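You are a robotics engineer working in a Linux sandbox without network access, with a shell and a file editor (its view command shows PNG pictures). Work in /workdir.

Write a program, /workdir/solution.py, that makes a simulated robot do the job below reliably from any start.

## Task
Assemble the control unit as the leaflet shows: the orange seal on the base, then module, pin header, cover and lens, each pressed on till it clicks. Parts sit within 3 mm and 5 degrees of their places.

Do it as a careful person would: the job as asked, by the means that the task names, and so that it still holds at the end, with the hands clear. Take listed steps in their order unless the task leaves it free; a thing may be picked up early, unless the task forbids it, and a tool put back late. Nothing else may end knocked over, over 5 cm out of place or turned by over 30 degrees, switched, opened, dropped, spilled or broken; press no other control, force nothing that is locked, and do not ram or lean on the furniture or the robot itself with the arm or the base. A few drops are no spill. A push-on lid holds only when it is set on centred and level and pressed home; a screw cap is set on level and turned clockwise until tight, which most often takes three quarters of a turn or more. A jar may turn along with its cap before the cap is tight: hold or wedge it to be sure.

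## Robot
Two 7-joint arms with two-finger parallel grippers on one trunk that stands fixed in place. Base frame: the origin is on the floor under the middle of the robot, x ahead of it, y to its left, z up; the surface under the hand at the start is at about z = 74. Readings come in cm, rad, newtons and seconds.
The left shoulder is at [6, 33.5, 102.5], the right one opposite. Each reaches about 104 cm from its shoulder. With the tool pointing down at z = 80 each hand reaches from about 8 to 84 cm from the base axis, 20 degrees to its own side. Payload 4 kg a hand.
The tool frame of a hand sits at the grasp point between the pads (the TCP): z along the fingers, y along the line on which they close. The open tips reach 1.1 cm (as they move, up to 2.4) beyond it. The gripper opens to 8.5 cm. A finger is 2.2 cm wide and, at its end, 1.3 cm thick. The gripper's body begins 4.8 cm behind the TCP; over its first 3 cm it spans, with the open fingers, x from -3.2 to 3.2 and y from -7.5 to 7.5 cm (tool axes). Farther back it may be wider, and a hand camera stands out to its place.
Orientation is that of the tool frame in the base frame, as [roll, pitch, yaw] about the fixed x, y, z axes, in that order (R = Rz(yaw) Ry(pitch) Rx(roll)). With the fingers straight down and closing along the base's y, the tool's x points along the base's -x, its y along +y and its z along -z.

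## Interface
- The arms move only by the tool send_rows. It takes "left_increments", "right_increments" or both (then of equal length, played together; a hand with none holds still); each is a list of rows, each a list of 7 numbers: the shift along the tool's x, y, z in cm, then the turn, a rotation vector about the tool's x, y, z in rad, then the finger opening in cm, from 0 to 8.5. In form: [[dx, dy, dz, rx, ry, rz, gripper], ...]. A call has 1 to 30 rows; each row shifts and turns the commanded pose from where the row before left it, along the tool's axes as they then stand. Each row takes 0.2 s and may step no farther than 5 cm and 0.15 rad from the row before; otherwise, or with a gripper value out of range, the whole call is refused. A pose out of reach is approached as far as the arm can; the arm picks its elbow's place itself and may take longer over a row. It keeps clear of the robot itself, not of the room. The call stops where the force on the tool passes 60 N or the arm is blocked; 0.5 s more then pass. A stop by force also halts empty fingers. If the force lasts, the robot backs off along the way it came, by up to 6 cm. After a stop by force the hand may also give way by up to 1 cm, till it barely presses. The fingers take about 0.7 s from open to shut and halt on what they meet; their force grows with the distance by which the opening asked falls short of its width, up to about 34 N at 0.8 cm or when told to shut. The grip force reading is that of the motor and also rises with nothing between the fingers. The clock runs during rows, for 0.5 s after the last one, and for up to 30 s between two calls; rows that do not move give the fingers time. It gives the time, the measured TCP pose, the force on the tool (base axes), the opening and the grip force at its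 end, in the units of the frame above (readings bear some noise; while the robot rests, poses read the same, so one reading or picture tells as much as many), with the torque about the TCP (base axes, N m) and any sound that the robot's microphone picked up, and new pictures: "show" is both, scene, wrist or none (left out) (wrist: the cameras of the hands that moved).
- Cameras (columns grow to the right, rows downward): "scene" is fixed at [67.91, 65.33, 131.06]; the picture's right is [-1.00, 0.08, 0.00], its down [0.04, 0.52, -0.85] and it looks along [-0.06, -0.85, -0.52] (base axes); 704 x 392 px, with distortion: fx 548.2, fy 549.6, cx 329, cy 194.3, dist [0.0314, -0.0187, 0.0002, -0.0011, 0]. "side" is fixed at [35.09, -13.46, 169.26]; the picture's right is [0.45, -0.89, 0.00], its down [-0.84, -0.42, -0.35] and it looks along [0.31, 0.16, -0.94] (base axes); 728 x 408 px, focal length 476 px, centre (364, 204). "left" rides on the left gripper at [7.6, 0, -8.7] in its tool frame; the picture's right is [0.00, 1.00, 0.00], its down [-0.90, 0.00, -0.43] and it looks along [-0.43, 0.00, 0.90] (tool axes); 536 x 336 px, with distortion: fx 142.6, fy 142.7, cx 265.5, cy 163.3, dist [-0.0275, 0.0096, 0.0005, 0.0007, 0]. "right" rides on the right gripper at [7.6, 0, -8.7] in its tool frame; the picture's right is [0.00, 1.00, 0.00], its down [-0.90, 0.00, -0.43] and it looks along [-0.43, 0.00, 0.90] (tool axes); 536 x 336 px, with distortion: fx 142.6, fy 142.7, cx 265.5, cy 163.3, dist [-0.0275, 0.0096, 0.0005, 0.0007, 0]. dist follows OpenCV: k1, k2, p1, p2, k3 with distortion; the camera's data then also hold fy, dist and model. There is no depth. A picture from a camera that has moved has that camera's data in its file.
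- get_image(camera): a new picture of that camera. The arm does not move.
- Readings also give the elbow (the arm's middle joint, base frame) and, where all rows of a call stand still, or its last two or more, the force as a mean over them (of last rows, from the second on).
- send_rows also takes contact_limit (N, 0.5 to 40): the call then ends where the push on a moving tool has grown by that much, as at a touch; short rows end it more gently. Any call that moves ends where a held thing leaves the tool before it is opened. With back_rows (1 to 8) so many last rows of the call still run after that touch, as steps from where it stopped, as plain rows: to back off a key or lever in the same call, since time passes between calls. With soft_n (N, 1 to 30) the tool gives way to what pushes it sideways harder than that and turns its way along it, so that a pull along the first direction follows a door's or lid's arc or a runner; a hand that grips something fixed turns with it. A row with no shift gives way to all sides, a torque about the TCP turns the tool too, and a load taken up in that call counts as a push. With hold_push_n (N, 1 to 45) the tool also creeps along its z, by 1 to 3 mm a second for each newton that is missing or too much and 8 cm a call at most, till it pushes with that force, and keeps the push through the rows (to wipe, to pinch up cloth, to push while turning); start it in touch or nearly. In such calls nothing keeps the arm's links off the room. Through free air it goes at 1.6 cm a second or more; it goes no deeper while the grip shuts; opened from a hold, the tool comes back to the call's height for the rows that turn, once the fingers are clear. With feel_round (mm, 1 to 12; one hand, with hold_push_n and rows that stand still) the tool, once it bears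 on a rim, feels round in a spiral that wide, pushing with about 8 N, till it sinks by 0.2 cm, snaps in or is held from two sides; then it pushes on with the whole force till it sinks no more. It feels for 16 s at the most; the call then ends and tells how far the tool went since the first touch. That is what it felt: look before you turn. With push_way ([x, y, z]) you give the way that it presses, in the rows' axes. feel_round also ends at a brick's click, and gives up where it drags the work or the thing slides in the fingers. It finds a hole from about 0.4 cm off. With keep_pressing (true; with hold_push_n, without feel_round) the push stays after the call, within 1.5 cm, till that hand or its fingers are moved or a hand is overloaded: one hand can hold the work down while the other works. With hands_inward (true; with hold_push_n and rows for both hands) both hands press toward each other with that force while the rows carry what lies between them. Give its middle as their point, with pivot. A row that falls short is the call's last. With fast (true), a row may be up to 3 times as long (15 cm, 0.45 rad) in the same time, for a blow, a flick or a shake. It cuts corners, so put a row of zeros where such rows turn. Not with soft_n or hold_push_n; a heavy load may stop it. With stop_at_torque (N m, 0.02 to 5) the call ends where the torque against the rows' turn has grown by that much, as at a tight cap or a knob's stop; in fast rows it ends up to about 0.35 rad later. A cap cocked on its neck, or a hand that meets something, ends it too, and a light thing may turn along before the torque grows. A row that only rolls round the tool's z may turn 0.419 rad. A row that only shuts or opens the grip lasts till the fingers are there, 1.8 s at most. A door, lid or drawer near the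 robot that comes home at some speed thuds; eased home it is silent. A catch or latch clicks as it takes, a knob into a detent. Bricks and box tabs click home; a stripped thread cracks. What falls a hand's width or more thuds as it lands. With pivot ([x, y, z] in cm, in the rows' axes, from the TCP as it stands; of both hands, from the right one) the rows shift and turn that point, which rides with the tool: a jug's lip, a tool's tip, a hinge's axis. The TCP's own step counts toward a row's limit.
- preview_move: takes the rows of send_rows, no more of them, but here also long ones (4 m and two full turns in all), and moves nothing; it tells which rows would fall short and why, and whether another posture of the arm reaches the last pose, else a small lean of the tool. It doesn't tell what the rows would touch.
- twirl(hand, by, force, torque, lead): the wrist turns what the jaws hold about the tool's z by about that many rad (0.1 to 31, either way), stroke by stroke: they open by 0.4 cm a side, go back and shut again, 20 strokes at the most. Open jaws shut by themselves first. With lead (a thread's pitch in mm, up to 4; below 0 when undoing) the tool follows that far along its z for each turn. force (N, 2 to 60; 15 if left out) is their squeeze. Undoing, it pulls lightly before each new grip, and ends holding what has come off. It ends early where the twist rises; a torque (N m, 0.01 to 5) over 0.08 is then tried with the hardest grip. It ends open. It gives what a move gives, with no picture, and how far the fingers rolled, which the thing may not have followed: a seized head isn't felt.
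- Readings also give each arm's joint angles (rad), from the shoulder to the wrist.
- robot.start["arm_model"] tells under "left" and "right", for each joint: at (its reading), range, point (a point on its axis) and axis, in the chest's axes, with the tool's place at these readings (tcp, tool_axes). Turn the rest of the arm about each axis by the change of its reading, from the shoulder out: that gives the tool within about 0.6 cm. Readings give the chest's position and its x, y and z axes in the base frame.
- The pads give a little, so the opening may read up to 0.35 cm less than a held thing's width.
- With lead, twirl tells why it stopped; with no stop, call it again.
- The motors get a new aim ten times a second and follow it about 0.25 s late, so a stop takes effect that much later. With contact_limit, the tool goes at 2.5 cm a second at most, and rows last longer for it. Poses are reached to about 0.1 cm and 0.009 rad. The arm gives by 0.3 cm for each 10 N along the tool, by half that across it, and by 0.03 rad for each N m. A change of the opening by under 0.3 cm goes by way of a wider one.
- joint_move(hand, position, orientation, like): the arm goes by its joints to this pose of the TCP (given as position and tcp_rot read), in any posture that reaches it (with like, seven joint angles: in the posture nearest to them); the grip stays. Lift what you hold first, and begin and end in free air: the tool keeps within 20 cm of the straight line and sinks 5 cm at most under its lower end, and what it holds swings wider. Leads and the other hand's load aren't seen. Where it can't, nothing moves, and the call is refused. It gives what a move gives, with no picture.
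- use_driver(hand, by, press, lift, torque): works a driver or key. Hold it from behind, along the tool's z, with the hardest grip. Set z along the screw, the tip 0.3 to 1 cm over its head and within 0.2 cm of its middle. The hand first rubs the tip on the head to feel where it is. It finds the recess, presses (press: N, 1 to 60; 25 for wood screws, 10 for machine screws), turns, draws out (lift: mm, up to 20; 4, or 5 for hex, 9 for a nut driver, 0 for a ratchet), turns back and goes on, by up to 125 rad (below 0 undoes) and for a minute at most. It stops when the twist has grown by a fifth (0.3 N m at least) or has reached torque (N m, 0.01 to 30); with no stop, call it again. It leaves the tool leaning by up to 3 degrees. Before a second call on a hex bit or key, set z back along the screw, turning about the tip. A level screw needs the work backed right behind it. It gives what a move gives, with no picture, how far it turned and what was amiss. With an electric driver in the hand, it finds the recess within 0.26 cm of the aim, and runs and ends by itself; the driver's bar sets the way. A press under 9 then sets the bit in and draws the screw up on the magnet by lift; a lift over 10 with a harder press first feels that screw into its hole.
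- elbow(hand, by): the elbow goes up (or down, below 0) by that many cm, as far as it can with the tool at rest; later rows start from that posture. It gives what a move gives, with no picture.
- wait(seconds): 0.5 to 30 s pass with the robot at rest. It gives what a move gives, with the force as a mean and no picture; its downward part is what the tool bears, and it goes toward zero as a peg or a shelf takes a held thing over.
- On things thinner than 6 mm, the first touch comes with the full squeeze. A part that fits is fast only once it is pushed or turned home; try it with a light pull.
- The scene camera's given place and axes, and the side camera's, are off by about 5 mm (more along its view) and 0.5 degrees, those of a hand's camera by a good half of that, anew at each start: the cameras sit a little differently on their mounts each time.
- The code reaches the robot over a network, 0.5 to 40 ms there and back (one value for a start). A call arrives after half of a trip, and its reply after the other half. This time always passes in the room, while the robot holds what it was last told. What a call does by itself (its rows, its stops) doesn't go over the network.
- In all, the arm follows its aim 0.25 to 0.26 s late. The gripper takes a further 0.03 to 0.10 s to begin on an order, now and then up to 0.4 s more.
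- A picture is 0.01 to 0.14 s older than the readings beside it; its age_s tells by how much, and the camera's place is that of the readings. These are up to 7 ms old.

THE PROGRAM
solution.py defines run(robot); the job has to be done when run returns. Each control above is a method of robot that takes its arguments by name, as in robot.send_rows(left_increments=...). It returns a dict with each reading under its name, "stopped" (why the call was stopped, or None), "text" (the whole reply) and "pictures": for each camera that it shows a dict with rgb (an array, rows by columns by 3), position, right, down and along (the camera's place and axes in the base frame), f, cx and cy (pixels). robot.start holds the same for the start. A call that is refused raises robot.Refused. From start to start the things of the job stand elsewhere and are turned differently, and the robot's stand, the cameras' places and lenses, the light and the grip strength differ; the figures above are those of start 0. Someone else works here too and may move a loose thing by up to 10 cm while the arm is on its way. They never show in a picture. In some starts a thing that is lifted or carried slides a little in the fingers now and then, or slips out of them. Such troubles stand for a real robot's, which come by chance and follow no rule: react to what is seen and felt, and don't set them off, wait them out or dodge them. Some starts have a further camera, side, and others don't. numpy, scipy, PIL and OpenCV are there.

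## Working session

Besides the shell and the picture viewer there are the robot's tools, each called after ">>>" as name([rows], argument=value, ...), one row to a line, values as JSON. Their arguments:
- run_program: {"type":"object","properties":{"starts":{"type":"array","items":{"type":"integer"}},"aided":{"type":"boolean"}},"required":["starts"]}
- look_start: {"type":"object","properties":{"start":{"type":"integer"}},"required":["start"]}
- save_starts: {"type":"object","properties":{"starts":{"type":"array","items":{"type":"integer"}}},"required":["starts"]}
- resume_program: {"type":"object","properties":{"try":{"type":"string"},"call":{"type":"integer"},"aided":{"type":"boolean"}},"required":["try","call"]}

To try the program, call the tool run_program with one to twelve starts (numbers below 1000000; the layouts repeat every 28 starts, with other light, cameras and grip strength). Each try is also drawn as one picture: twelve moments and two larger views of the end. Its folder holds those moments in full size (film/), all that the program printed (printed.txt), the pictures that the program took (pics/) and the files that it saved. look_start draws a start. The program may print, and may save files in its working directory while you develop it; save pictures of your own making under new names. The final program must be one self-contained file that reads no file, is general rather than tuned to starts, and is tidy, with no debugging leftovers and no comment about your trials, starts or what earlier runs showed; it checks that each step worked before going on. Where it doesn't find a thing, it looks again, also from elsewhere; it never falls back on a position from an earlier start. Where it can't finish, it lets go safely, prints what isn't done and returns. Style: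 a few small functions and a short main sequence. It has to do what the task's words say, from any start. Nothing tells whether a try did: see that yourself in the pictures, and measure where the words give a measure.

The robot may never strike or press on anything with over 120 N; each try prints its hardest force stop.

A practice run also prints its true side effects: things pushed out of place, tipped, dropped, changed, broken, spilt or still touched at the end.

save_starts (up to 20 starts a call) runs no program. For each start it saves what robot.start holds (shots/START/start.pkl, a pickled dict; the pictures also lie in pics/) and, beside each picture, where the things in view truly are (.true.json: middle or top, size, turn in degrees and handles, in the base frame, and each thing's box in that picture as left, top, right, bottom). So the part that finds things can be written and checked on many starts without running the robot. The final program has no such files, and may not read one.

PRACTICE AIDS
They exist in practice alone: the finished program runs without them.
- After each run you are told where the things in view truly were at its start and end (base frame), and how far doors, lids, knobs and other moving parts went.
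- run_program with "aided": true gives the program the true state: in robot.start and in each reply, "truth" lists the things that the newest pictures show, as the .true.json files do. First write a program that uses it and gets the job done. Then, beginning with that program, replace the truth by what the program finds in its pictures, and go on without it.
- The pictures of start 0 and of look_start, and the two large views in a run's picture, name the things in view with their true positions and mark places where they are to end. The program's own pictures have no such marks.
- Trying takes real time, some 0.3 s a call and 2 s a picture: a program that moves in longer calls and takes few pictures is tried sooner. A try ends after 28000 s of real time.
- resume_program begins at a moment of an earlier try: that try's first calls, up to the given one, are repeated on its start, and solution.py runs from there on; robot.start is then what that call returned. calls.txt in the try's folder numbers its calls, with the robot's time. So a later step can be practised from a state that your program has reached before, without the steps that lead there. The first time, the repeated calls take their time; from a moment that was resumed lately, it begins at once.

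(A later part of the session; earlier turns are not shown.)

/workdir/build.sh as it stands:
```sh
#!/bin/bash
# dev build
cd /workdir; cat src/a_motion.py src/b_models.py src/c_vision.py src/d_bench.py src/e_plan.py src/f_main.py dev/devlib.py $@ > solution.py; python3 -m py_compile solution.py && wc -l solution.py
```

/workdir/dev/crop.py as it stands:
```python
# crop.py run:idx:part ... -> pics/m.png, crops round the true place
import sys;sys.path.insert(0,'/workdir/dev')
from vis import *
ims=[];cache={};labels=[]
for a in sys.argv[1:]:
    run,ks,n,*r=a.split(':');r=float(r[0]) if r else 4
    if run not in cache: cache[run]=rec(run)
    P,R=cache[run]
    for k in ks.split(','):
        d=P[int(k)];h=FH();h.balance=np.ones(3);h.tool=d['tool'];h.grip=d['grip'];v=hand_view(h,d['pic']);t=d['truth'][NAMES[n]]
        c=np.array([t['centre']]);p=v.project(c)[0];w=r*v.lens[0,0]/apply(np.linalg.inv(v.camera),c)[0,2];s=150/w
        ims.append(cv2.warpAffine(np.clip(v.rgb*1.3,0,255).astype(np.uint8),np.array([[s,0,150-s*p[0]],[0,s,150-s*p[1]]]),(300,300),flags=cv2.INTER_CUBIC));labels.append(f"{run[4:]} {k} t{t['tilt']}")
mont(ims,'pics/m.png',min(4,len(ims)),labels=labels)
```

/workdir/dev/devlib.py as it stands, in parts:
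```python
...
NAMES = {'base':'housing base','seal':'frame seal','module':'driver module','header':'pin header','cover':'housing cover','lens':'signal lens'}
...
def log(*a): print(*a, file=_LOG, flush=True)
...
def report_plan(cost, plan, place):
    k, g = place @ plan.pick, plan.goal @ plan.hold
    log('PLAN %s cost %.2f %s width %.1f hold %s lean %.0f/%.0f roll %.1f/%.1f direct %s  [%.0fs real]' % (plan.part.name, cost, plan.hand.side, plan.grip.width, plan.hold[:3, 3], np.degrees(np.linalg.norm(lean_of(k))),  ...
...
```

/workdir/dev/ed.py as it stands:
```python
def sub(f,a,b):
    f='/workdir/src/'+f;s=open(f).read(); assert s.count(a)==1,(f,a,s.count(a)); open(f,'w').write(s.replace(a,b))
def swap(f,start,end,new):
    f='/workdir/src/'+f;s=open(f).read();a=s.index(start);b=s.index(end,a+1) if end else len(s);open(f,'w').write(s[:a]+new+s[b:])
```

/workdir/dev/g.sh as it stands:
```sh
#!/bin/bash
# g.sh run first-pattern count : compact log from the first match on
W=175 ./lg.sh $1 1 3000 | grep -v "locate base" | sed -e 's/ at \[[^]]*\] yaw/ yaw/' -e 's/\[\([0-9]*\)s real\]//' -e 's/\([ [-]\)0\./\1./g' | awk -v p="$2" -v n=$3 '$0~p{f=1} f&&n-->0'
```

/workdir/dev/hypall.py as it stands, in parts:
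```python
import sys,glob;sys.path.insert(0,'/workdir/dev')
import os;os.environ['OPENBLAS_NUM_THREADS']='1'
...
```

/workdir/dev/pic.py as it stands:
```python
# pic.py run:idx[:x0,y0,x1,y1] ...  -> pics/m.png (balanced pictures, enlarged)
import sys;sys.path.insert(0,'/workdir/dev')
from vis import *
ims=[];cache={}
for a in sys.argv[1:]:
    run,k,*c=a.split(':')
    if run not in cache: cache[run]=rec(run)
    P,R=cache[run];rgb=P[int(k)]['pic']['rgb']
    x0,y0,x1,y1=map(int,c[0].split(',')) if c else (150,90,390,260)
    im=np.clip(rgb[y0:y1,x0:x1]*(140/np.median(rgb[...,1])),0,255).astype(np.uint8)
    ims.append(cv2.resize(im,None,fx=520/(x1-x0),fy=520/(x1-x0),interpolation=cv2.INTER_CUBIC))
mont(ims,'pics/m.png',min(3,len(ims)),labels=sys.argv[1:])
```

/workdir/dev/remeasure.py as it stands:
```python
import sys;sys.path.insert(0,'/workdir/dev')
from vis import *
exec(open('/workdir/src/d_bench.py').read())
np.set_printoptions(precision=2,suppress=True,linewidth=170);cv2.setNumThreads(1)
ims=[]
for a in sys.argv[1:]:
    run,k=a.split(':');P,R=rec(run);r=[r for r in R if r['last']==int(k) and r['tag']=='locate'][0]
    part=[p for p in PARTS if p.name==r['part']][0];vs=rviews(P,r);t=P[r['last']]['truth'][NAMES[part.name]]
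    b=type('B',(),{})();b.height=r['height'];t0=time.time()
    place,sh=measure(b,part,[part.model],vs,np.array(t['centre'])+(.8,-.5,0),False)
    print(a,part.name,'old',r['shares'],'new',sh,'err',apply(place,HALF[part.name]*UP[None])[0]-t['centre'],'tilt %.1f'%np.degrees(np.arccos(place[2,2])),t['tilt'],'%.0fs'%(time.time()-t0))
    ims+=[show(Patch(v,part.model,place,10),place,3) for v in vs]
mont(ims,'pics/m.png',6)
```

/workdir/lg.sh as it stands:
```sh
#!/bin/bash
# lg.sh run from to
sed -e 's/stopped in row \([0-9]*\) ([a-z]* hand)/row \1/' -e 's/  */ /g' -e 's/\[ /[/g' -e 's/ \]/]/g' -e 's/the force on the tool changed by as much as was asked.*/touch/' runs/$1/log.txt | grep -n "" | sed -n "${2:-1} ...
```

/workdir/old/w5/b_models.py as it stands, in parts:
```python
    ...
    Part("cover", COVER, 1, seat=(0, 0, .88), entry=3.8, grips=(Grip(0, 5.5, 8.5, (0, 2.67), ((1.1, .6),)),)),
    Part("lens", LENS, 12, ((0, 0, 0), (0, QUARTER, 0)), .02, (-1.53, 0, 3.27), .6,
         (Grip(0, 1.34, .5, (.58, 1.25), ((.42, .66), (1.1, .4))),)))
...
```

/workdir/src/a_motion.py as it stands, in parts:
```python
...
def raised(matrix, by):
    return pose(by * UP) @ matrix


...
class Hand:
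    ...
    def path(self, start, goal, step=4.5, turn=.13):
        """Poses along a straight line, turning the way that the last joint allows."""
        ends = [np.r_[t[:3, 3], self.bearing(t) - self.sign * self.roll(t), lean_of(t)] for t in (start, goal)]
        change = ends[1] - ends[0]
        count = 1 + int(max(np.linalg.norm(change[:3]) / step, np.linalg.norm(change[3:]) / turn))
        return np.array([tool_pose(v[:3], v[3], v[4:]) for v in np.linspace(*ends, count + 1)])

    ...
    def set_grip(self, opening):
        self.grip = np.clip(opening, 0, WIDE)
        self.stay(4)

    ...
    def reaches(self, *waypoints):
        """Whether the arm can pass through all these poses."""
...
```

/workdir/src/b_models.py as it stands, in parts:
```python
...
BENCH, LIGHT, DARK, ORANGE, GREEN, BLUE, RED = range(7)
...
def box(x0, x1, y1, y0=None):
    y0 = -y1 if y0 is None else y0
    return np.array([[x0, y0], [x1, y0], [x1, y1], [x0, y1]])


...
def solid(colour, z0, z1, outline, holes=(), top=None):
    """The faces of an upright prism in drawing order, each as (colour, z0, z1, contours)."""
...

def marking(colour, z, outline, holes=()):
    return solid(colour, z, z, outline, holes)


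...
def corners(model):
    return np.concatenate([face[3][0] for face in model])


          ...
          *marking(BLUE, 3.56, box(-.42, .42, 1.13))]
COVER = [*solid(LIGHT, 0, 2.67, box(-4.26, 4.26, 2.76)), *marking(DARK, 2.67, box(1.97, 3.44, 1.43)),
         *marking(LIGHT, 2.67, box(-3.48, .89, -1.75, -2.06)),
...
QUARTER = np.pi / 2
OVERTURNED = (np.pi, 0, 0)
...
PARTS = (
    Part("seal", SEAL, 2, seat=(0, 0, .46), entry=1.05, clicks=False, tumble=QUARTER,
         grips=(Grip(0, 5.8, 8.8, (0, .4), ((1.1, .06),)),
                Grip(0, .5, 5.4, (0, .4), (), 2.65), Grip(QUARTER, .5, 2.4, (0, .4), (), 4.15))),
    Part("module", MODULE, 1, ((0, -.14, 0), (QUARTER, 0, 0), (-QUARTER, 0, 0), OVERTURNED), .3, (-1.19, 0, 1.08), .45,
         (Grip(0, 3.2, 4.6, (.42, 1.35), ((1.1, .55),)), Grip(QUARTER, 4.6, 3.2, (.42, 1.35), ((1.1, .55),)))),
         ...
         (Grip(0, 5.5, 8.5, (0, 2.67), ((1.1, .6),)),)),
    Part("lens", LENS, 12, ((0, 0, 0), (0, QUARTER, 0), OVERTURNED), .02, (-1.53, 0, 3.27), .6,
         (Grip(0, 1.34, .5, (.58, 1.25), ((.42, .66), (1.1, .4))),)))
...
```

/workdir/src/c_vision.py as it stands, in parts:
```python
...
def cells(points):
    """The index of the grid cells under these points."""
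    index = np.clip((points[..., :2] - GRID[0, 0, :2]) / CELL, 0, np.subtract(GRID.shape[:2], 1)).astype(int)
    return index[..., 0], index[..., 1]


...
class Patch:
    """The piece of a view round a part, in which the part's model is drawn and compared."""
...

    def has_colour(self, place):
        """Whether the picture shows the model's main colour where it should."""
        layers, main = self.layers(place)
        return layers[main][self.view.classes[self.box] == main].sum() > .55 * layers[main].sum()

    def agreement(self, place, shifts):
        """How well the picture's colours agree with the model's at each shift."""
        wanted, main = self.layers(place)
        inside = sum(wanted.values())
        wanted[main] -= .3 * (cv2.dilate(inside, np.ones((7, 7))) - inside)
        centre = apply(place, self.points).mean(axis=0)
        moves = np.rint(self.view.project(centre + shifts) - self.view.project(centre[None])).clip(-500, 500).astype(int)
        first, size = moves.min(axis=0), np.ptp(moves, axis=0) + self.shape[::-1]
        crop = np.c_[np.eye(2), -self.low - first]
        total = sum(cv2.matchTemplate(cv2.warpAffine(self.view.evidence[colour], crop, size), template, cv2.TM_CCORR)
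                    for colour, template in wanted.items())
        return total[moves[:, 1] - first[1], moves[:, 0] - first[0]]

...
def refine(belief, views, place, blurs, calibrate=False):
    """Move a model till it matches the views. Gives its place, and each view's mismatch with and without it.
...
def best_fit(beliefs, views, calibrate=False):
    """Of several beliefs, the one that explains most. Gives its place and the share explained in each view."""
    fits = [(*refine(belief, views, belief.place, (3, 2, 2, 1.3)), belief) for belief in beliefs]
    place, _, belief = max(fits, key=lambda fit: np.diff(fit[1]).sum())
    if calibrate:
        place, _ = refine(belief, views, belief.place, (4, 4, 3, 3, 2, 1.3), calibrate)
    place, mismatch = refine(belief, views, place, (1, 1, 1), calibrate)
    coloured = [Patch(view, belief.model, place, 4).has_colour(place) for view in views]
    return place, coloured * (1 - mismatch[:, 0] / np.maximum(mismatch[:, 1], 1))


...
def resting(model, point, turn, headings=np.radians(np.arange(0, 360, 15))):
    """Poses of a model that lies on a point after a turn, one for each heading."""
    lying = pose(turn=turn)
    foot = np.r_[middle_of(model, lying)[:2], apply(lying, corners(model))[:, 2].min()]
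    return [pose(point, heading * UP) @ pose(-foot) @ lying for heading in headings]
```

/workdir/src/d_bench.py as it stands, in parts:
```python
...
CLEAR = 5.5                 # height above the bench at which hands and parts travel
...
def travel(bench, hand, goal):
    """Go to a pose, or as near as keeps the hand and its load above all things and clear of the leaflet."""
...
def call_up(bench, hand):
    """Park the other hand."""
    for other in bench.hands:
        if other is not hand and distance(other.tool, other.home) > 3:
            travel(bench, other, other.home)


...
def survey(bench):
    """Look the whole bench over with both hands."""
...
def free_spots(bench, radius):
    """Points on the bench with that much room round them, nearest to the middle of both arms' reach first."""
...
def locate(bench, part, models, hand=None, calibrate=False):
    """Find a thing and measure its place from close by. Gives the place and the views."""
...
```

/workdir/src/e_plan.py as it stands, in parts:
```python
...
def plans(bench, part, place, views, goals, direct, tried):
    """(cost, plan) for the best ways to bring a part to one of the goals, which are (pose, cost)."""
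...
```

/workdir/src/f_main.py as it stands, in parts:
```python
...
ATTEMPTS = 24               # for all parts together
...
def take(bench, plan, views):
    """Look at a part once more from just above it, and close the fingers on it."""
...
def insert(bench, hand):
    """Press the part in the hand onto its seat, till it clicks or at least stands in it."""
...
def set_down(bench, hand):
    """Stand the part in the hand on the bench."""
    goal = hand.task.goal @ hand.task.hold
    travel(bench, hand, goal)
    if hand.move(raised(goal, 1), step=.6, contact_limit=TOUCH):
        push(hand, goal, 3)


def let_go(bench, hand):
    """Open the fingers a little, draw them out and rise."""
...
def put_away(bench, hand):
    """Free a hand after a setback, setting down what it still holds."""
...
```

View /workdir/pics/m.png

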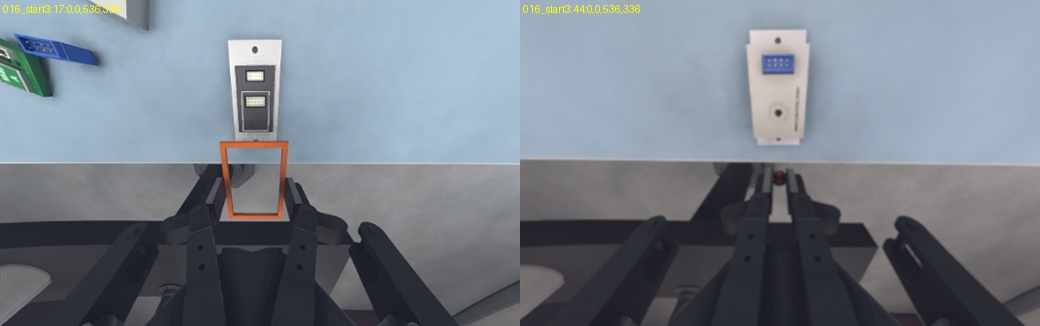

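```bash
cd /workdir && cat > /tmp/e.py <<'E'
import sys; sys.path.insert(0,'/workdir/dev')
from ed import *
sub('b_models.py','((0, 0, 0), (0, QUARTER, 0), OVERTURNED), .02','((0, 0, 0), (0, QUARTER, 0)), .02')
sub('c_vision.py','''    fits = [(*refine(belief, views, belief.place, (3, 2, 2, 1.3)), belief) for belief in beliefs]
    place, _, belief = max(fits, key=lambda fit: np.diff(fit[1]).sum())
''','''    fits = []
    for belief in beliefs:
        place, mismatch = refine(belief, views, belief.place, (3, 2, 2, 1.3))
        colours = sum(Patch(view, belief.model, place, 4).agreement(place, np.zeros((1, 3)))[0] for view in views)
        fits.append((np.diff(mismatch).sum() + colours, place, belief))
    _, place, belief = max(fits, key=lambda fit: fit[0])
''')
sub('b_models.py','''COVER = [*solid(LIGHT, 0, 2.67, box(-4.26, 4.26, 2.76)), *marking(DARK, 2.67, box(1.97, 3.44, 1.43)),''',
'''COVER = [*solid(LIGHT, 0, 2.67, box(-4.26, 4.26, 2.76)), *marking(DARK, 2.67, box(1.97, 3.44, 1.43)),''')
E
python3 /tmp/e.py
cat > dev/x4.py <<'E'

# scenario: parts turned over before the work begins
import os
_START = int(os.getcwd().split('start')[-1]); ATTEMPTS = 14
def spoil(bench, part, turns, mirrored=False):
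    global holds
    place, views = locate(bench, part, [part.model]); survey(bench)
    point = free_spots(bench, np.abs(corners(part.model)[:, :2]).max() + 3.5)[0]
    goals = [(p, 0) for turn in turns for p in resting(part.model, point, turn, np.arange(12) * np.pi / 6)]
    real = holds
    if mirrored: holds = lambda grip: (grip.overturn @ real(grip)[0], real(grip)[1])
    options = plans(bench, part, place, views, goals, False, []); holds = real
    for cost, plan in sorted(options, key=lambda option: option[0]):
        pick, put = place @ plan.pick, plan.goal @ plan.hold
        call_up(bench, plan.hand)
        if plan.hand.reaches(raised(pick, CLEAR), pick, raised(pick, CLEAR), raised(put, CLEAR), put):
            report_plan(cost, plan, place); log('SCENARIO spoil', part.name)
            try: take(bench, plan, views); set_down(bench, plan.hand); let_go(bench, plan.hand)
            except Setback as e: log('SETBACK', e); put_away(bench, plan.hand)
            return
_assemble = assemble
def assemble(bench):
    spoil(bench, PARTS[1], [(0, 2.15, 0), (0, -2.15, 0), (2.15, 0, 0), (-2.15, 0, 0)])
    spoil(bench, PARTS[3], [(0, 2.15, 0), (0, -2.15, 0)])
    if _START % 2:
        spoil(bench, PARTS[2], [(0, QUARTER, 0), (QUARTER, 0, 0)]); spoil(bench, PARTS[2], [OVERTURNED], True)
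    else: spoil(bench, PARTS[4], [(0, QUARTER, 0)])
    _assemble(bench)
E
./build.sh dev/x4.py
```

```text
1289 solution.py
```

>>> run_program(starts=[1,3,16,17], aided=true)

```text
start 1: the program ran to its end; ended at 1371 s after 774 calls; force stops 0; side effects: none; picture: runs/020_start1/film.png
truly, at the start (base frame, cm): housing base middle [56.8, -9.0, 74.7], turned -112.0 degrees; frame seal middle [59.3, 22.5, 74.9], turned -87.0 degrees; driver module middle [63.3, 4.7, 74.8], turned -54.0 degrees; pin header middle [73.2, 2.5, 75.8], turned -35.0 degrees; housing cover middle [48.2, 7.1, 75.5], turned -139.0 degrees; signal lens middle [68.4, -5.3, 74.8], turned 40.0 degrees; seal rest middle [55.7, 24.7, 74.5], turned -96.0 degrees; header stand middle [68.5, 24.0, 74.6], turned -90.0 degrees; lens stand middle [69.5, -14.0, 74.6], turned -90.0 degrees
truly, at the end (base frame, cm): housing base middle [56.9, -8.7, 74.7], turned -113.0 degrees; frame seal middle [56.9, -8.7, 74.7], turned -113.0 degrees; driver module middle [57.3, -7.6, 76.0], turned -113.0 degrees; pin header middle [55.8, -11.2, 76.8], turned -113.0 degrees; housing cover middle [56.9, -8.7, 76.4], turned -113.0 degrees; signal lens middle [57.5, -7.3, 78.2], turned -27.0 degrees; seal rest middle [55.7, 24.7, 74.5], turned -96.0 degrees; header stand middle [68.5, 24.0, 74.6], turned -90.0 degrees
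Trying again: the module is no longer where it was.
The control unit is assembled.

start 3: the program ran to its end; ended at 1502 s after 827 calls; force stops 0; side effects: none; picture: runs/020_start3/film.png
truly, at the start (base frame, cm): housing base middle [45.8, -23.9, 74.7], turned 1.0 degrees; frame seal middle [49.8, 25.7, 74.2], turned 60.0 degrees; driver module middle [49.0, 2.2, 74.8], turned -27.0 degrees; pin header middle [50.4, -4.5, 75.8], turned -6.0 degrees; housing cover middle [57.8, -11.3, 75.5], turned 158.0 degrees; signal lens middle [69.7, -25.7, 74.8], turned 97.0 degrees; seal rest middle [51.5, 13.0, 74.5], turned -90.0 degrees; header stand middle [63.5, 14.0, 74.6], turned -90.0 degrees; lens stand middle [64.5, -24.0, 74.6], turned -90.0 degrees; control unit leaflet middle [89.2, 0.0, 87.3], turned -88.0 degrees
truly, at the end (base frame, cm): housing base middle [45.8, -24.0, 74.7], turned 1.0 degrees; frame seal middle [45.7, -24.0, 74.7], turned 1.0 degrees; driver module middle [44.6, -24.0, 76.0], turned 0.0 degrees; pin header middle [48.5, -24.0, 76.8], turned 0.0 degrees; housing cover middle [45.8, -24.0, 76.4], turned 1.0 degrees; signal lens middle [44.3, -24.1, 78.2], turned 78.0 degrees; lens stand middle [64.5, -24.0, 74.6], turned -90.0 degrees
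The control unit is assembled.

start 16: the program ran to its end; ended at 1565 s after 732 calls; force stops 0; side effects: none; picture: runs/020_start16/film.png
truly, at the start (base frame, cm): housing base middle [60.6, -2.6, 74.7], turned -179.0 degrees; frame seal middle [78.2, -7.2, 74.2], turned -34.0 degrees; driver module middle [53.9, 7.5, 74.8], turned 68.0 degrees; pin header middle [77.7, -17.8, 75.8], turned -86.0 degrees; housing cover middle [62.7, -12.8, 75.5], turned 162.0 degrees; signal lens middle [70.8, 0.8, 74.8], turned 112.0 degrees; lens stand middle [74.5, -24.0, 74.6], turned -90.0 degrees; seal rest middle [61.5, 13.0, 74.5], turned -90.0 degrees; header stand middle [73.5, 14.0, 74.6], turned -90.0 degrees
truly, at the end (base frame, cm): housing base middle [60.3, -2.9, 74.7], turned -179.0 degrees; frame seal middle [60.4, -2.9, 74.7], turned 1.0 degrees; driver module middle [61.5, -2.8, 76.0], turned -178.0 degrees; pin header middle [57.6, -2.9, 76.8], turned 1.0 degrees; housing cover middle [54.0, -12.7, 75.5], turned -178.0 degrees; signal lens middle [70.4, 1.4, 74.7], turned 14.0 degrees
Trying again: the cover does not go home.
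Stopping: the cover is not to be seen.
Not fitted: cover, lens.

start 17: the program ran to its end; ended at 2053 s after 1016 calls; force stops 0; side effects: none; picture: runs/020_start17/film.png
truly, at the start (base frame, cm): housing base middle [59.2, -11.7, 74.7], turned 46.0 degrees; frame seal middle [61.4, 35.3, 74.2], turned 44.0 degrees; driver module middle [74.7, 2.6, 74.8], turned -130.0 degrees; pin header middle [75.4, 19.0, 75.8], turned 118.0 degrees; housing cover middle [59.3, 2.1, 75.5], turned -69.0 degrees; signal lens middle [44.4, 2.0, 74.8], turned 62.0 degrees; seal rest middle [56.5, 23.0, 74.5], turned -90.0 degrees; header stand middle [68.5, 24.0, 74.6], turned -90.0 degrees; lens stand middle [69.5, -14.0, 74.6], turned -90.0 degrees
truly, at the end (base frame, cm): housing base middle [58.9, -12.2, 74.7], turned 47.0 degrees; frame seal middle [58.8, -12.2, 74.7], turned 47.0 degrees; driver module middle [58.1, -13.0, 76.0], turned 47.0 degrees; pin header middle [60.7, -10.2, 76.8], turned -134.0 degrees; housing cover middle [49.6, -5.3, 75.5], turned 46.0 degrees; signal lens middle [44.4, 2.0, 74.8], turned 62.0 degrees; seal rest middle [56.5, 23.0, 74.5], turned -90.0 degrees; brass stem middle [68.5, -85.5, 77.3], turned -90.0 degrees; header stand middle [68.5, 24.0, 74.6], turned -90.0 degrees
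Trying again: the cover does not go home.
Trying again: the cover does not go home.
Stopping: the cover is not to be seen.
Not fitted: cover, lens.
```

```bash
cd /workdir; for s in 1 16; do echo == $s; dev/g.sh 020_start$s "PLAN" 200 | grep -v "^[0-9]*:sits.*share \[\. \. \.\]\|touch$\|hover\|took\|pushed" | sed -e 's/hold \[[^]]*\] //' -e 's/ | err.*true/ true/' -e 's/moved [a-z]* /moved /' | cut -c1-120; done
```

```text
== 1
6:PLAN module cost 5.71 right width 3.2 lean 44/71 roll -1.2/1.6 direct False 
7:SCENARIO spoil module
11: moved module [63.3, 4.7, 74.8] -> [48.9, -5.1, 74.9] -95.0 180
12:locate cover l #28 yaw -139 tilt .2 share [.82 .75 .82] true tilt 0
13:PLAN cover cost 2.58 left width 5.5 lean 42/81 roll -.9/1.7 direct False 
14:SCENARIO spoil cover
16:SETBACK the cover is no longer where it was
17:locate header l #38 yaw 145 tilt .2 share [.84 .87 .94] true tilt 0
18:PLAN header cost 1.52 left width 1.4 lean 25/65 roll 1.6/2.0 direct False 
19:SCENARIO spoil header
23: moved header [73.2, 2.5, 75.8] -> [58.9, 2.3, 75.4] -35.0 90
24:locate header l #48 yaw 145 tilt 89.5 share [.95 .93 .94] true tilt 90
25:PLAN header cost 1.77 left width 1.4 lean 48/42 roll 1.2/1.4 direct False 
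26:SCENARIO spoil header
31:locate seal l #58 yaw 93 tilt 9.1 share [.87 .83 .9] true tilt 9
32:PLAN seal cost .30 left width 5.8 lean 9/0 roll 1.3/1.3 direct True 
36: truly off [-30.14 -9.48] slid 1.61 tilt 9 yaw 25
40:sits seal r #64 yaw -112 tilt .5 share [.53 .64 .6] true tilt 9 | vs expected [.01 .05 .04] [-.2 -.4 .]
41:locate module r #67 yaw -95 tilt 179.1 share [.92 .94 .93] true tilt 180
42:PLAN module cost 7.45 left width 4.6 lean 25/65 roll -.5/1.9 direct False 
44:SETBACK the module is no longer where it was
47:locate module r #83 yaw -15 tilt 138.9 share [.21 .22 .49] true tilt 180
48:locate module r #86 yaw -99 tilt 179.5 share [.91 .86 .71] true tilt 180
49:PLAN module cost 7.45 left width 4.6 lean 25/65 roll -.5/1.9 direct False 
56:locate module l #102 yaw 158 tilt 89.2 share [.88 .88 .87] true tilt 180
57:PLAN module cost 2.03 right width 4.6 lean 57/33 roll 1.0/2.0 direct True 
61: truly off [.53 -8.79] slid 2.32 tilt 180 yaw 17
62: > right 991s [56.78 -7.61 78.01] heard: snap
64:locate header l #111 yaw -180 tilt 178.9 share [.97 .93 .92] true tilt 90
65:PLAN header cost 7.05 left width 2.8 lean 25/65 roll 2.5/1.9 direct False 
69: moved seal [59.3, 22.5, 74.9] -> [56.8, -8.9, 74.7] -112.0 0
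70: moved module [48.9, -5.1, 74.9] -> [57.3, -7.8, 76.0] -112.0 0
71: moved header [58.9, 2.3, 75.4] -> [58.9, 1.6, 74.7] -112.0 90
74:locate header l #124 yaw 36 tilt 90.6 share [.96 .93 .9] true tilt 90
75:PLAN header cost 1.92 left width 2.8 lean 38/52 roll 1.1/1.6 direct True 
79: truly off [-.1 -.03] slid -.05 tilt 0 yaw -1
80: > left 1208s [56.52 -9.64 78.33] heard: snap
82: moved header [55.8, -11.3, 78.1] -> [55.8, -11.3, 76.8] -113.0 0
83:locate cover l #130 yaw -139 tilt .4 share [.83 .77 .8] true tilt 0
84:PLAN cover cost .19 left width 5.5 lean 0/0 roll 1.9/1.3 direct True 
88: truly off [. .] slid -.04 tilt 0 yaw -1
91: moved cover [56.8, -8.8, 81.0] -> [56.8, -8.8, 76.4] -113.0 0
92:locate lens r #136 yaw 15 tilt .2 share [.93 .95 .96] true tilt 0
93:PLAN lens cost .11 right width 1.3 lean 0/0 roll -.2/-1.4 direct True 
97: truly off [-.09 -.03] slid -.05 tilt 1 yaw -4
100:END real 1526s cpu 188s sim 1371s pictures 140
== 16
6:PLAN module cost 3.27 left width 3.2 lean 63/53 roll 2.0/-1.3 direct False 
7:SCENARIO spoil module
11: moved module [53.9, 7.5, 74.8] -> [53.1, 20.1, 74.9] 90.0 180
12:locate cover r #25 yaw 162 tilt .4 share [.91 .81 .65] true tilt 0
13:PLAN cover cost 2.06 right width 5.5 lean 62/61 roll -1.1/-1.2 direct False 
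14:SCENARIO spoil cover
19: moved cover [62.7, -12.8, 75.5] -> [55.3, -27.4, 75.5] -90.0 177
20:locate lens l #35 yaw 16 tilt .2 share [.93 .95 .95] true tilt 0
21:PLAN lens cost 3.83 left width 1.3 lean 25/65 roll 2.2/2.1 direct False 
22:SCENARIO spoil lens
25:SETBACK the fingers missed the lens
26: > left 431s [69.1 .39 77.67] row 3: the held thing left the tool
27: moved lens [70.8, .8, 74.8] -> [70.4, 1.4, 74.7] 14.0 90
28:locate seal r #45 yaw 146 tilt .0 share [.93 .94 .92] true tilt 0
29:PLAN seal cost 2.93 right width 5.8 lean 18/18 roll 2.1/2.5 direct True 
33: truly off [-.1 .] slid -.02 tilt 0 yaw -1
36: moved seal [60.7, -2.6, 76.6] -> [60.7, -2.7, 74.7] .0 0
38:sits seal r #51 yaw -180 tilt 1.2 share [.73 .71 .7] true tilt 0 | vs expected [-.08 .06 .1] [-.9 .8 .1]
39:locate module l #54 yaw 90 tilt 179.3 share [.95 .95 .93] true tilt 180
40:PLAN module cost 7.66 left width 4.6 lean 25/65 roll -.2/2.1 direct False 
44: moved module [53.1, 20.1, 74.9] -> [56.0, 5.8, 75.6] -30.0 90
47:locate module l #67 yaw -30 tilt 89.8 share [.88 .88 .88] true tilt 90
48:PLAN module cost 2.47 right width 4.6 lean 48/42 roll .6/-1.7 direct True 
52: truly off [-.01 .1] slid .12 tilt 0 yaw 1
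53: > right 773s [61.73 -3.58 78.1] heard: snap
55: moved module [61.8, -2.7, 77.1] -> [61.7, -2.7, 76.0] -179.0 0
56:locate header r #76 yaw 94 tilt .5 share [.87 .87 .94] true tilt 0
57:PLAN header cost .54 right width 1.4 lean 12/12 roll -.2/1.2 direct True 
61: truly off [. -.] slid -.04 tilt 0 yaw 1
64: moved header [57.8, -2.7, 78.2] -> [57.7, -2.8, 76.8] .0 0
65:locate cover r #82 yaw -90 tilt 9.6 share [.27 .22 .24] true tilt 177
66:locate cover r #85 yaw -90 tilt 6.4 share [.3 .24 .41] true tilt 177
67:PLAN cover cost .19 right width 5.5 lean 6/0 roll 1.5/-.5 direct True 
71: truly off [-.2 .] slid .69 tilt 175 yaw 1
75: truly off [-.1 .1] slid .68 tilt 175 yaw 0
79: truly off [-.1 .] slid .70 tilt 175 yaw 0
82:SETBACK the cover does not go home
85: moved cover [60.5, -2.8, 80.3] -> [54.0, -12.7, 75.5] -178.0 177
88:locate cover r #98 yaw -178 tilt 6.2 share [.15 .28 .27] true tilt 177
89:locate cover r #101 yaw 178 tilt 9.8 share [.14 .12 .13] true tilt 177
90:locate cover r #110 yaw -179 tilt 16.7 share [.24 -. .32] true tilt 177
91:locate cover r #113 yaw 1 tilt .6 share [.25 .14 .1] true tilt 177
92:locate cover r #116 yaw -179 tilt 10.8 share [.28 .06 .1] true tilt 177
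93:locate cover r #125 yaw -179 tilt 22.0 share [.21 -. .32] true tilt 177
94:locate cover r #128 yaw -179 tilt 5.9 share [.18 .31 .29] true tilt 177
95:locate cover r #131 yaw -179 tilt 4.2 share [.18 .17 .28] true tilt 177
96:locate cover r #140 yaw -178 tilt 2.9 share [.23 .12 .27] true tilt 177
97:END real 1998s cpu 539s sim 1565s pictures 141
```

```bash
cd /workdir && python3 dev/crop.py 020_start16:80,81,82,96,97,98:cover:6 020_start17:140,141:cover:6; W=170 ./lg.sh 020_start16 21 27; dev/g.sh 020_start17 "PLAN" 200 | grep  "PLAN\|SETB\|snap\|OOR\|reach\|locate cover" | sed -e 's/hold \[[^]]*\] //' -e 's/ | err.*true/ true/' | cut -c1-110 | head -24
```

```text
21:PLAN lens cost 3.83 left width 1.3 hold [-1.43 0. 3.24] lean 25/65 roll 2.2/2.1 direct False [430s real]
22:SCENARIO spoil lens
23:hover lens l #42 at [70.84 0.71 74.84] yaw 16 tilt 0.4 share [0.93 0.95 0.95 0.91] | err [0.04 -0.09 0.09] yaw -6 true tilt 0
24: took 0.80 [-0.22 0.01 -0.2] [-1. 0.8 3.5] 1.6
25:SETBACK the fingers missed the lens
26: > left 431s [69.1 0.39 77.67] row 3: the held thing left the tool
27: moved signal lens [70.8, 0.8, 74.8] -> [70.4, 1.4, 74.7] 14.0 90
6:PLAN module cost 3.27 right width 3.2 lean 63/53 roll .6/-1.7 direct False 
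13:locate cover l #28 yaw -70 tilt .8 share [.85 .92 .74] true tilt 0
14:PLAN cover cost 2.40 left width 5.5 lean 62/61 roll 1.1/-1.7 direct False 
22:PLAN header cost .90 left width 1.4 lean 25/65 roll 2.3/1.5 direct False 
30:PLAN header cost 1.36 right width 1.4 lean 57/33 roll 1.5/1.1 direct False 
37:PLAN seal cost .08 left width 5.8 lean 0/0 roll -.7/-1.5 direct True 
47:PLAN module cost 7.24 left width 4.6 lean 25/65 roll 2.2/1.2 direct False 
57:PLAN module cost 2.03 right width 4.6 lean 57/33 roll 1.7/1.7 direct True 
62: > right 874s [58.04 -12.17 78.18] heard: snap
66:PLAN header cost 6.65 left width 1.4 lean 25/65 roll .4/1.2 direct False 
75:PLAN header cost 1.36 right width 1.4 lean 57/33 roll 1.8/1.7 direct True 
80: > right 1082s [60.27 -8.92 79.64] heard: snap
83:locate cover r #111 yaw -90 tilt 15.8 share [.26 .23 .26] true tilt 177
84:locate cover l #114 yaw -89 tilt 12.4 share [.34 .37 .35] true tilt 177
85:PLAN cover cost .86 left width 5.5 lean 11/6 roll 1.1/-1.5 direct True 
99:SETBACK the cover does not go home
104:locate cover l #127 yaw 47 tilt 11.2 share [.2 .39 .27] true tilt 177
105:locate cover l #130 yaw 47 tilt 11.5 share [.29 .39 .33] true tilt 177
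106:PLAN cover cost .19 right width 5.5 lean 12/0 roll .3/0.4 direct True 
120:SETBACK the cover does not go home
126:locate cover r #146 yaw 46 tilt 12.9 share [.34 .29 .] true tilt 177
127:locate cover r #149 yaw 46 tilt 6.7 share [. .24 .15] true tilt 177
128:locate cover r #158 yaw 46 tilt 12.5 share [. .34 .27] true tilt 177
129:locate cover r #161 yaw 45 tilt 16.2 share [.21 .07 .] true tilt 177
```

View /workdir/pics/m.png

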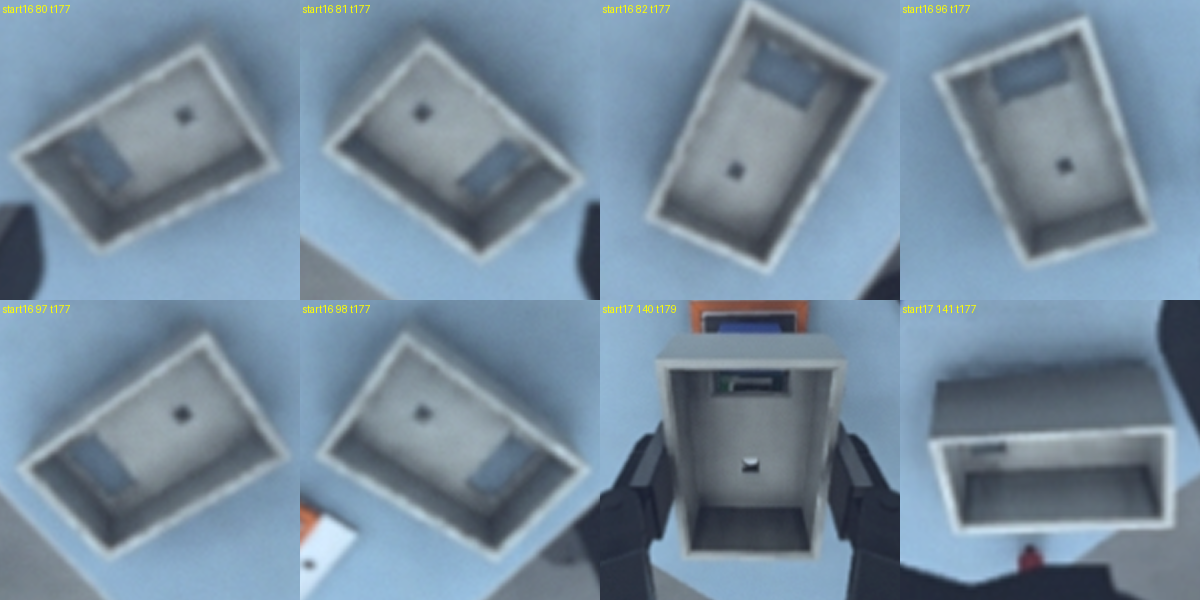

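```bash
cd /workdir && cat > /tmp/e.py <<'E'
import sys; sys.path.insert(0,'/workdir/dev')
from ed import *
sub('b_models.py','''COVER = [*solid(LIGHT, 0, 2.67, box(-4.26, 4.26, 2.76)), *marking(DARK, 2.67, box(1.97, 3.44, 1.43)),
         *marking(LIGHT, 2.67, box(-3.48, .89, -1.75, -2.06)),
''','''COVER = [*solid(LIGHT, 0, 2.67, box(-4.26, 4.26, 2.76), [box(-3.98, 3.98, 2.48)]),
         *marking(LIGHT, 2.4, box(-3.98, 3.98, 2.48)[::-1], [box(1.97, 3.44, 1.43), box(-1.82, -1.22, .3)]),
         *marking(LIGHT, 2.67, box(-4.26, 4.26, 2.76)), *marking(DARK, 2.67, box(1.97, 3.44, 1.43)),
         *marking(LIGHT, 2.67, box(-3.48, .89, -1.75, -2.06)),
''')
sub('b_models.py','''def marking(colour, z, outline, holes=()):
''','''def marking(colour, z, outline, holes=()):
    """A single face, seen from the side from which its outline runs anticlockwise."""
''')
E
python3 /tmp/e.py; python3 dev/remeasure.py 020_start16:82 020_start16:98 020_start17:111 020_start17:130 020_start16:25 020_start1:28; cp pics/m.png pics/m2.png; W=170 ./lg.sh 020_start1 15 15;  W=170 ./lg.sh 020_start1 43 47; python3 dev/pic.py 020_start1:35:0,0,536,336 020_start1:77:0,0,536,336 020_start1:81:0,0,536,336
```

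```text
020_start16:82 cover old [0.27 0.22 0.24] new [0.76 0.67 0.69] err [-0.05 -0.03 -0.25] tilt 176.8 177 7s
020_start16:98 cover old [0.15 0.28 0.27] new [0.75 0.56 0.51] err [-0.03 -0.   -0.23] tilt 176.5 177 35s
020_start17:111 cover old [0.26 0.23 0.26] new [0.77 0.74 0.72] err [-0.04 -0.08 -0.26] tilt 176.7 177 9s
020_start17:130 cover old [0.29 0.39 0.33] new [0.73 0.7  0.62] err [ 0.04 -0.12 -0.17] tilt 176.3 177 11s
020_start16:25 cover old [0.91 0.81 0.65] new [0.91 0.8  0.65] err [-0.11 -0.04 -0.01] tilt 0.3 0 11s
020_start1:28 cover old [0.82 0.75 0.82] new [0.82 0.75 0.82] err [-0.    0.08 -0.03] tilt 0.2 0 10s
15:hover cover l #35 at [48.19 7.18 75.48] yaw -139 tilt 0.3 share [0.82 0.75 0.82 0.] | err [-0.01 0.08 -0.02] yaw 0 true tilt 0
43:hover module l #77 at [48.82 -5.01 74.76] yaw -96 tilt 179.6 share [-0. -0. 0. -0.] | err [-0.08 0.09 -0.13] yaw -1 true tilt 180
44:SETBACK the module is no longer where it was
45:locate base r #80 at [56.89 -8.87 74.76] yaw -112 tilt 0.0 share [0.73 0.78 0.7] | err [0.09 0.13 0.05] yaw 0 true tilt 0
46:sits module r #80 at [57.49 -7.64 76.] yaw -111 tilt 4.7 share [0. 0. 0.] | err [8.59 -2.54 1.09] yaw -16 true tilt 180 | vs expected [-0.15 0.03 0.01] [-4.3 -1.8 0.5]
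47:locate module r #83 at [44.76 -7.45 74.3] yaw -15 tilt 138.9 share [0.21 0.22 0.49] | err [-4.13 -2.35 -0.59] yaw 80 true tilt 180
```

View /workdir/pics/m.png

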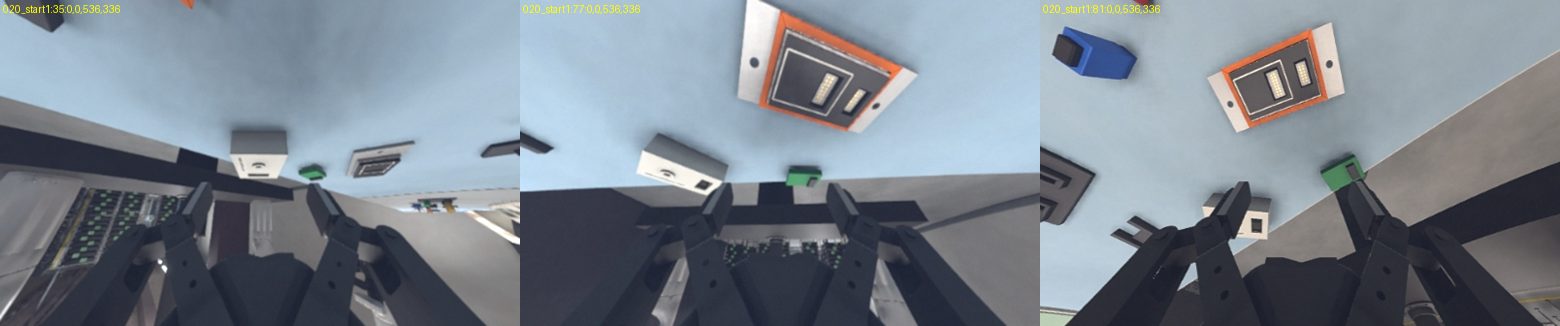

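```bash
cd /workdir && cat > /tmp/e.py <<'E'
import sys; sys.path.insert(0,'/workdir/dev')
from ed import *
swap('c_vision.py','    def has_colour(','    def agreement(','''    def colouring(self, place):
        """The share of the model's main colour that the picture shows where it should."""
        layers, main = self.layers(place)
        return layers[main][self.view.classes[self.box] == main].sum() / max(layers[main].sum(), 1)

''')
sub('c_vision.py','''    coloured = [Patch(view, belief.model, place, 4).has_colour(place) for view in views]
''','''    coloured = np.mean([Patch(view, belief.model, place, 4).colouring(place) for view in views]) > .5
''')
E
python3 /tmp/e.py
cat > dev/x5.py <<'E'

# scenario: drops brought about on purpose, and a cover turned over
import os
_START = int(os.getcwd().split('start')[-1]); _RNG = np.random.default_rng(_START); _DONE = set(); ATTEMPTS = 17
OVER = {16, 17, 18}; PLAIN = {21, 22, 23}
_insert = insert
def insert(bench, hand):
    part = hand.task.part
    if part.name not in _DONE and _START not in PLAIN and (part.name == 'lens' if _START in OVER else _RNG.random() < (.8 if part.clicks else .4)):
        _DONE.add(part.name)
        things_ = [p for n, p in bench.points.items() if n not in [q.name for q in (*bench.fitted, part)]] + [t['centre'] for n, t in _TRUTH.items() if n != NAMES[part.name] and 'leaflet' not in n]
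        things_ = [p for p in things_ if bench.beyond[cells(np.array(p))] < -9 and p[1] * hand.sign > -12] or [free_spots(bench, 4)[0]]
        point = np.array(things_[_RNG.integers(len(things_))]) + np.r_[_RNG.uniform(-3, 3, 2), 0]
        if _START in OVER: point = free_spots(bench, 4)[0]
        goal = hand.tool.copy(); goal[:3, 3] = point
        travel(bench, hand, goal)
        log('SCENARIO drop', part.name, hand.tool[:3, 3])
        hand.set_grip(hand.opening + 1.5)
    _insert(bench, hand)
E
sed -n '/^def spoil/,/^_assemble/p' dev/x4.py >> dev/x5.py; cat >> dev/x5.py <<'E'
def assemble(bench):
    if _START in OVER: spoil(bench, PARTS[3], [(0, 2.15, 0), (0, -2.15, 0)])
    _assemble(bench)
E
./build.sh dev/x5.py
```

```text
1303 solution.py
```

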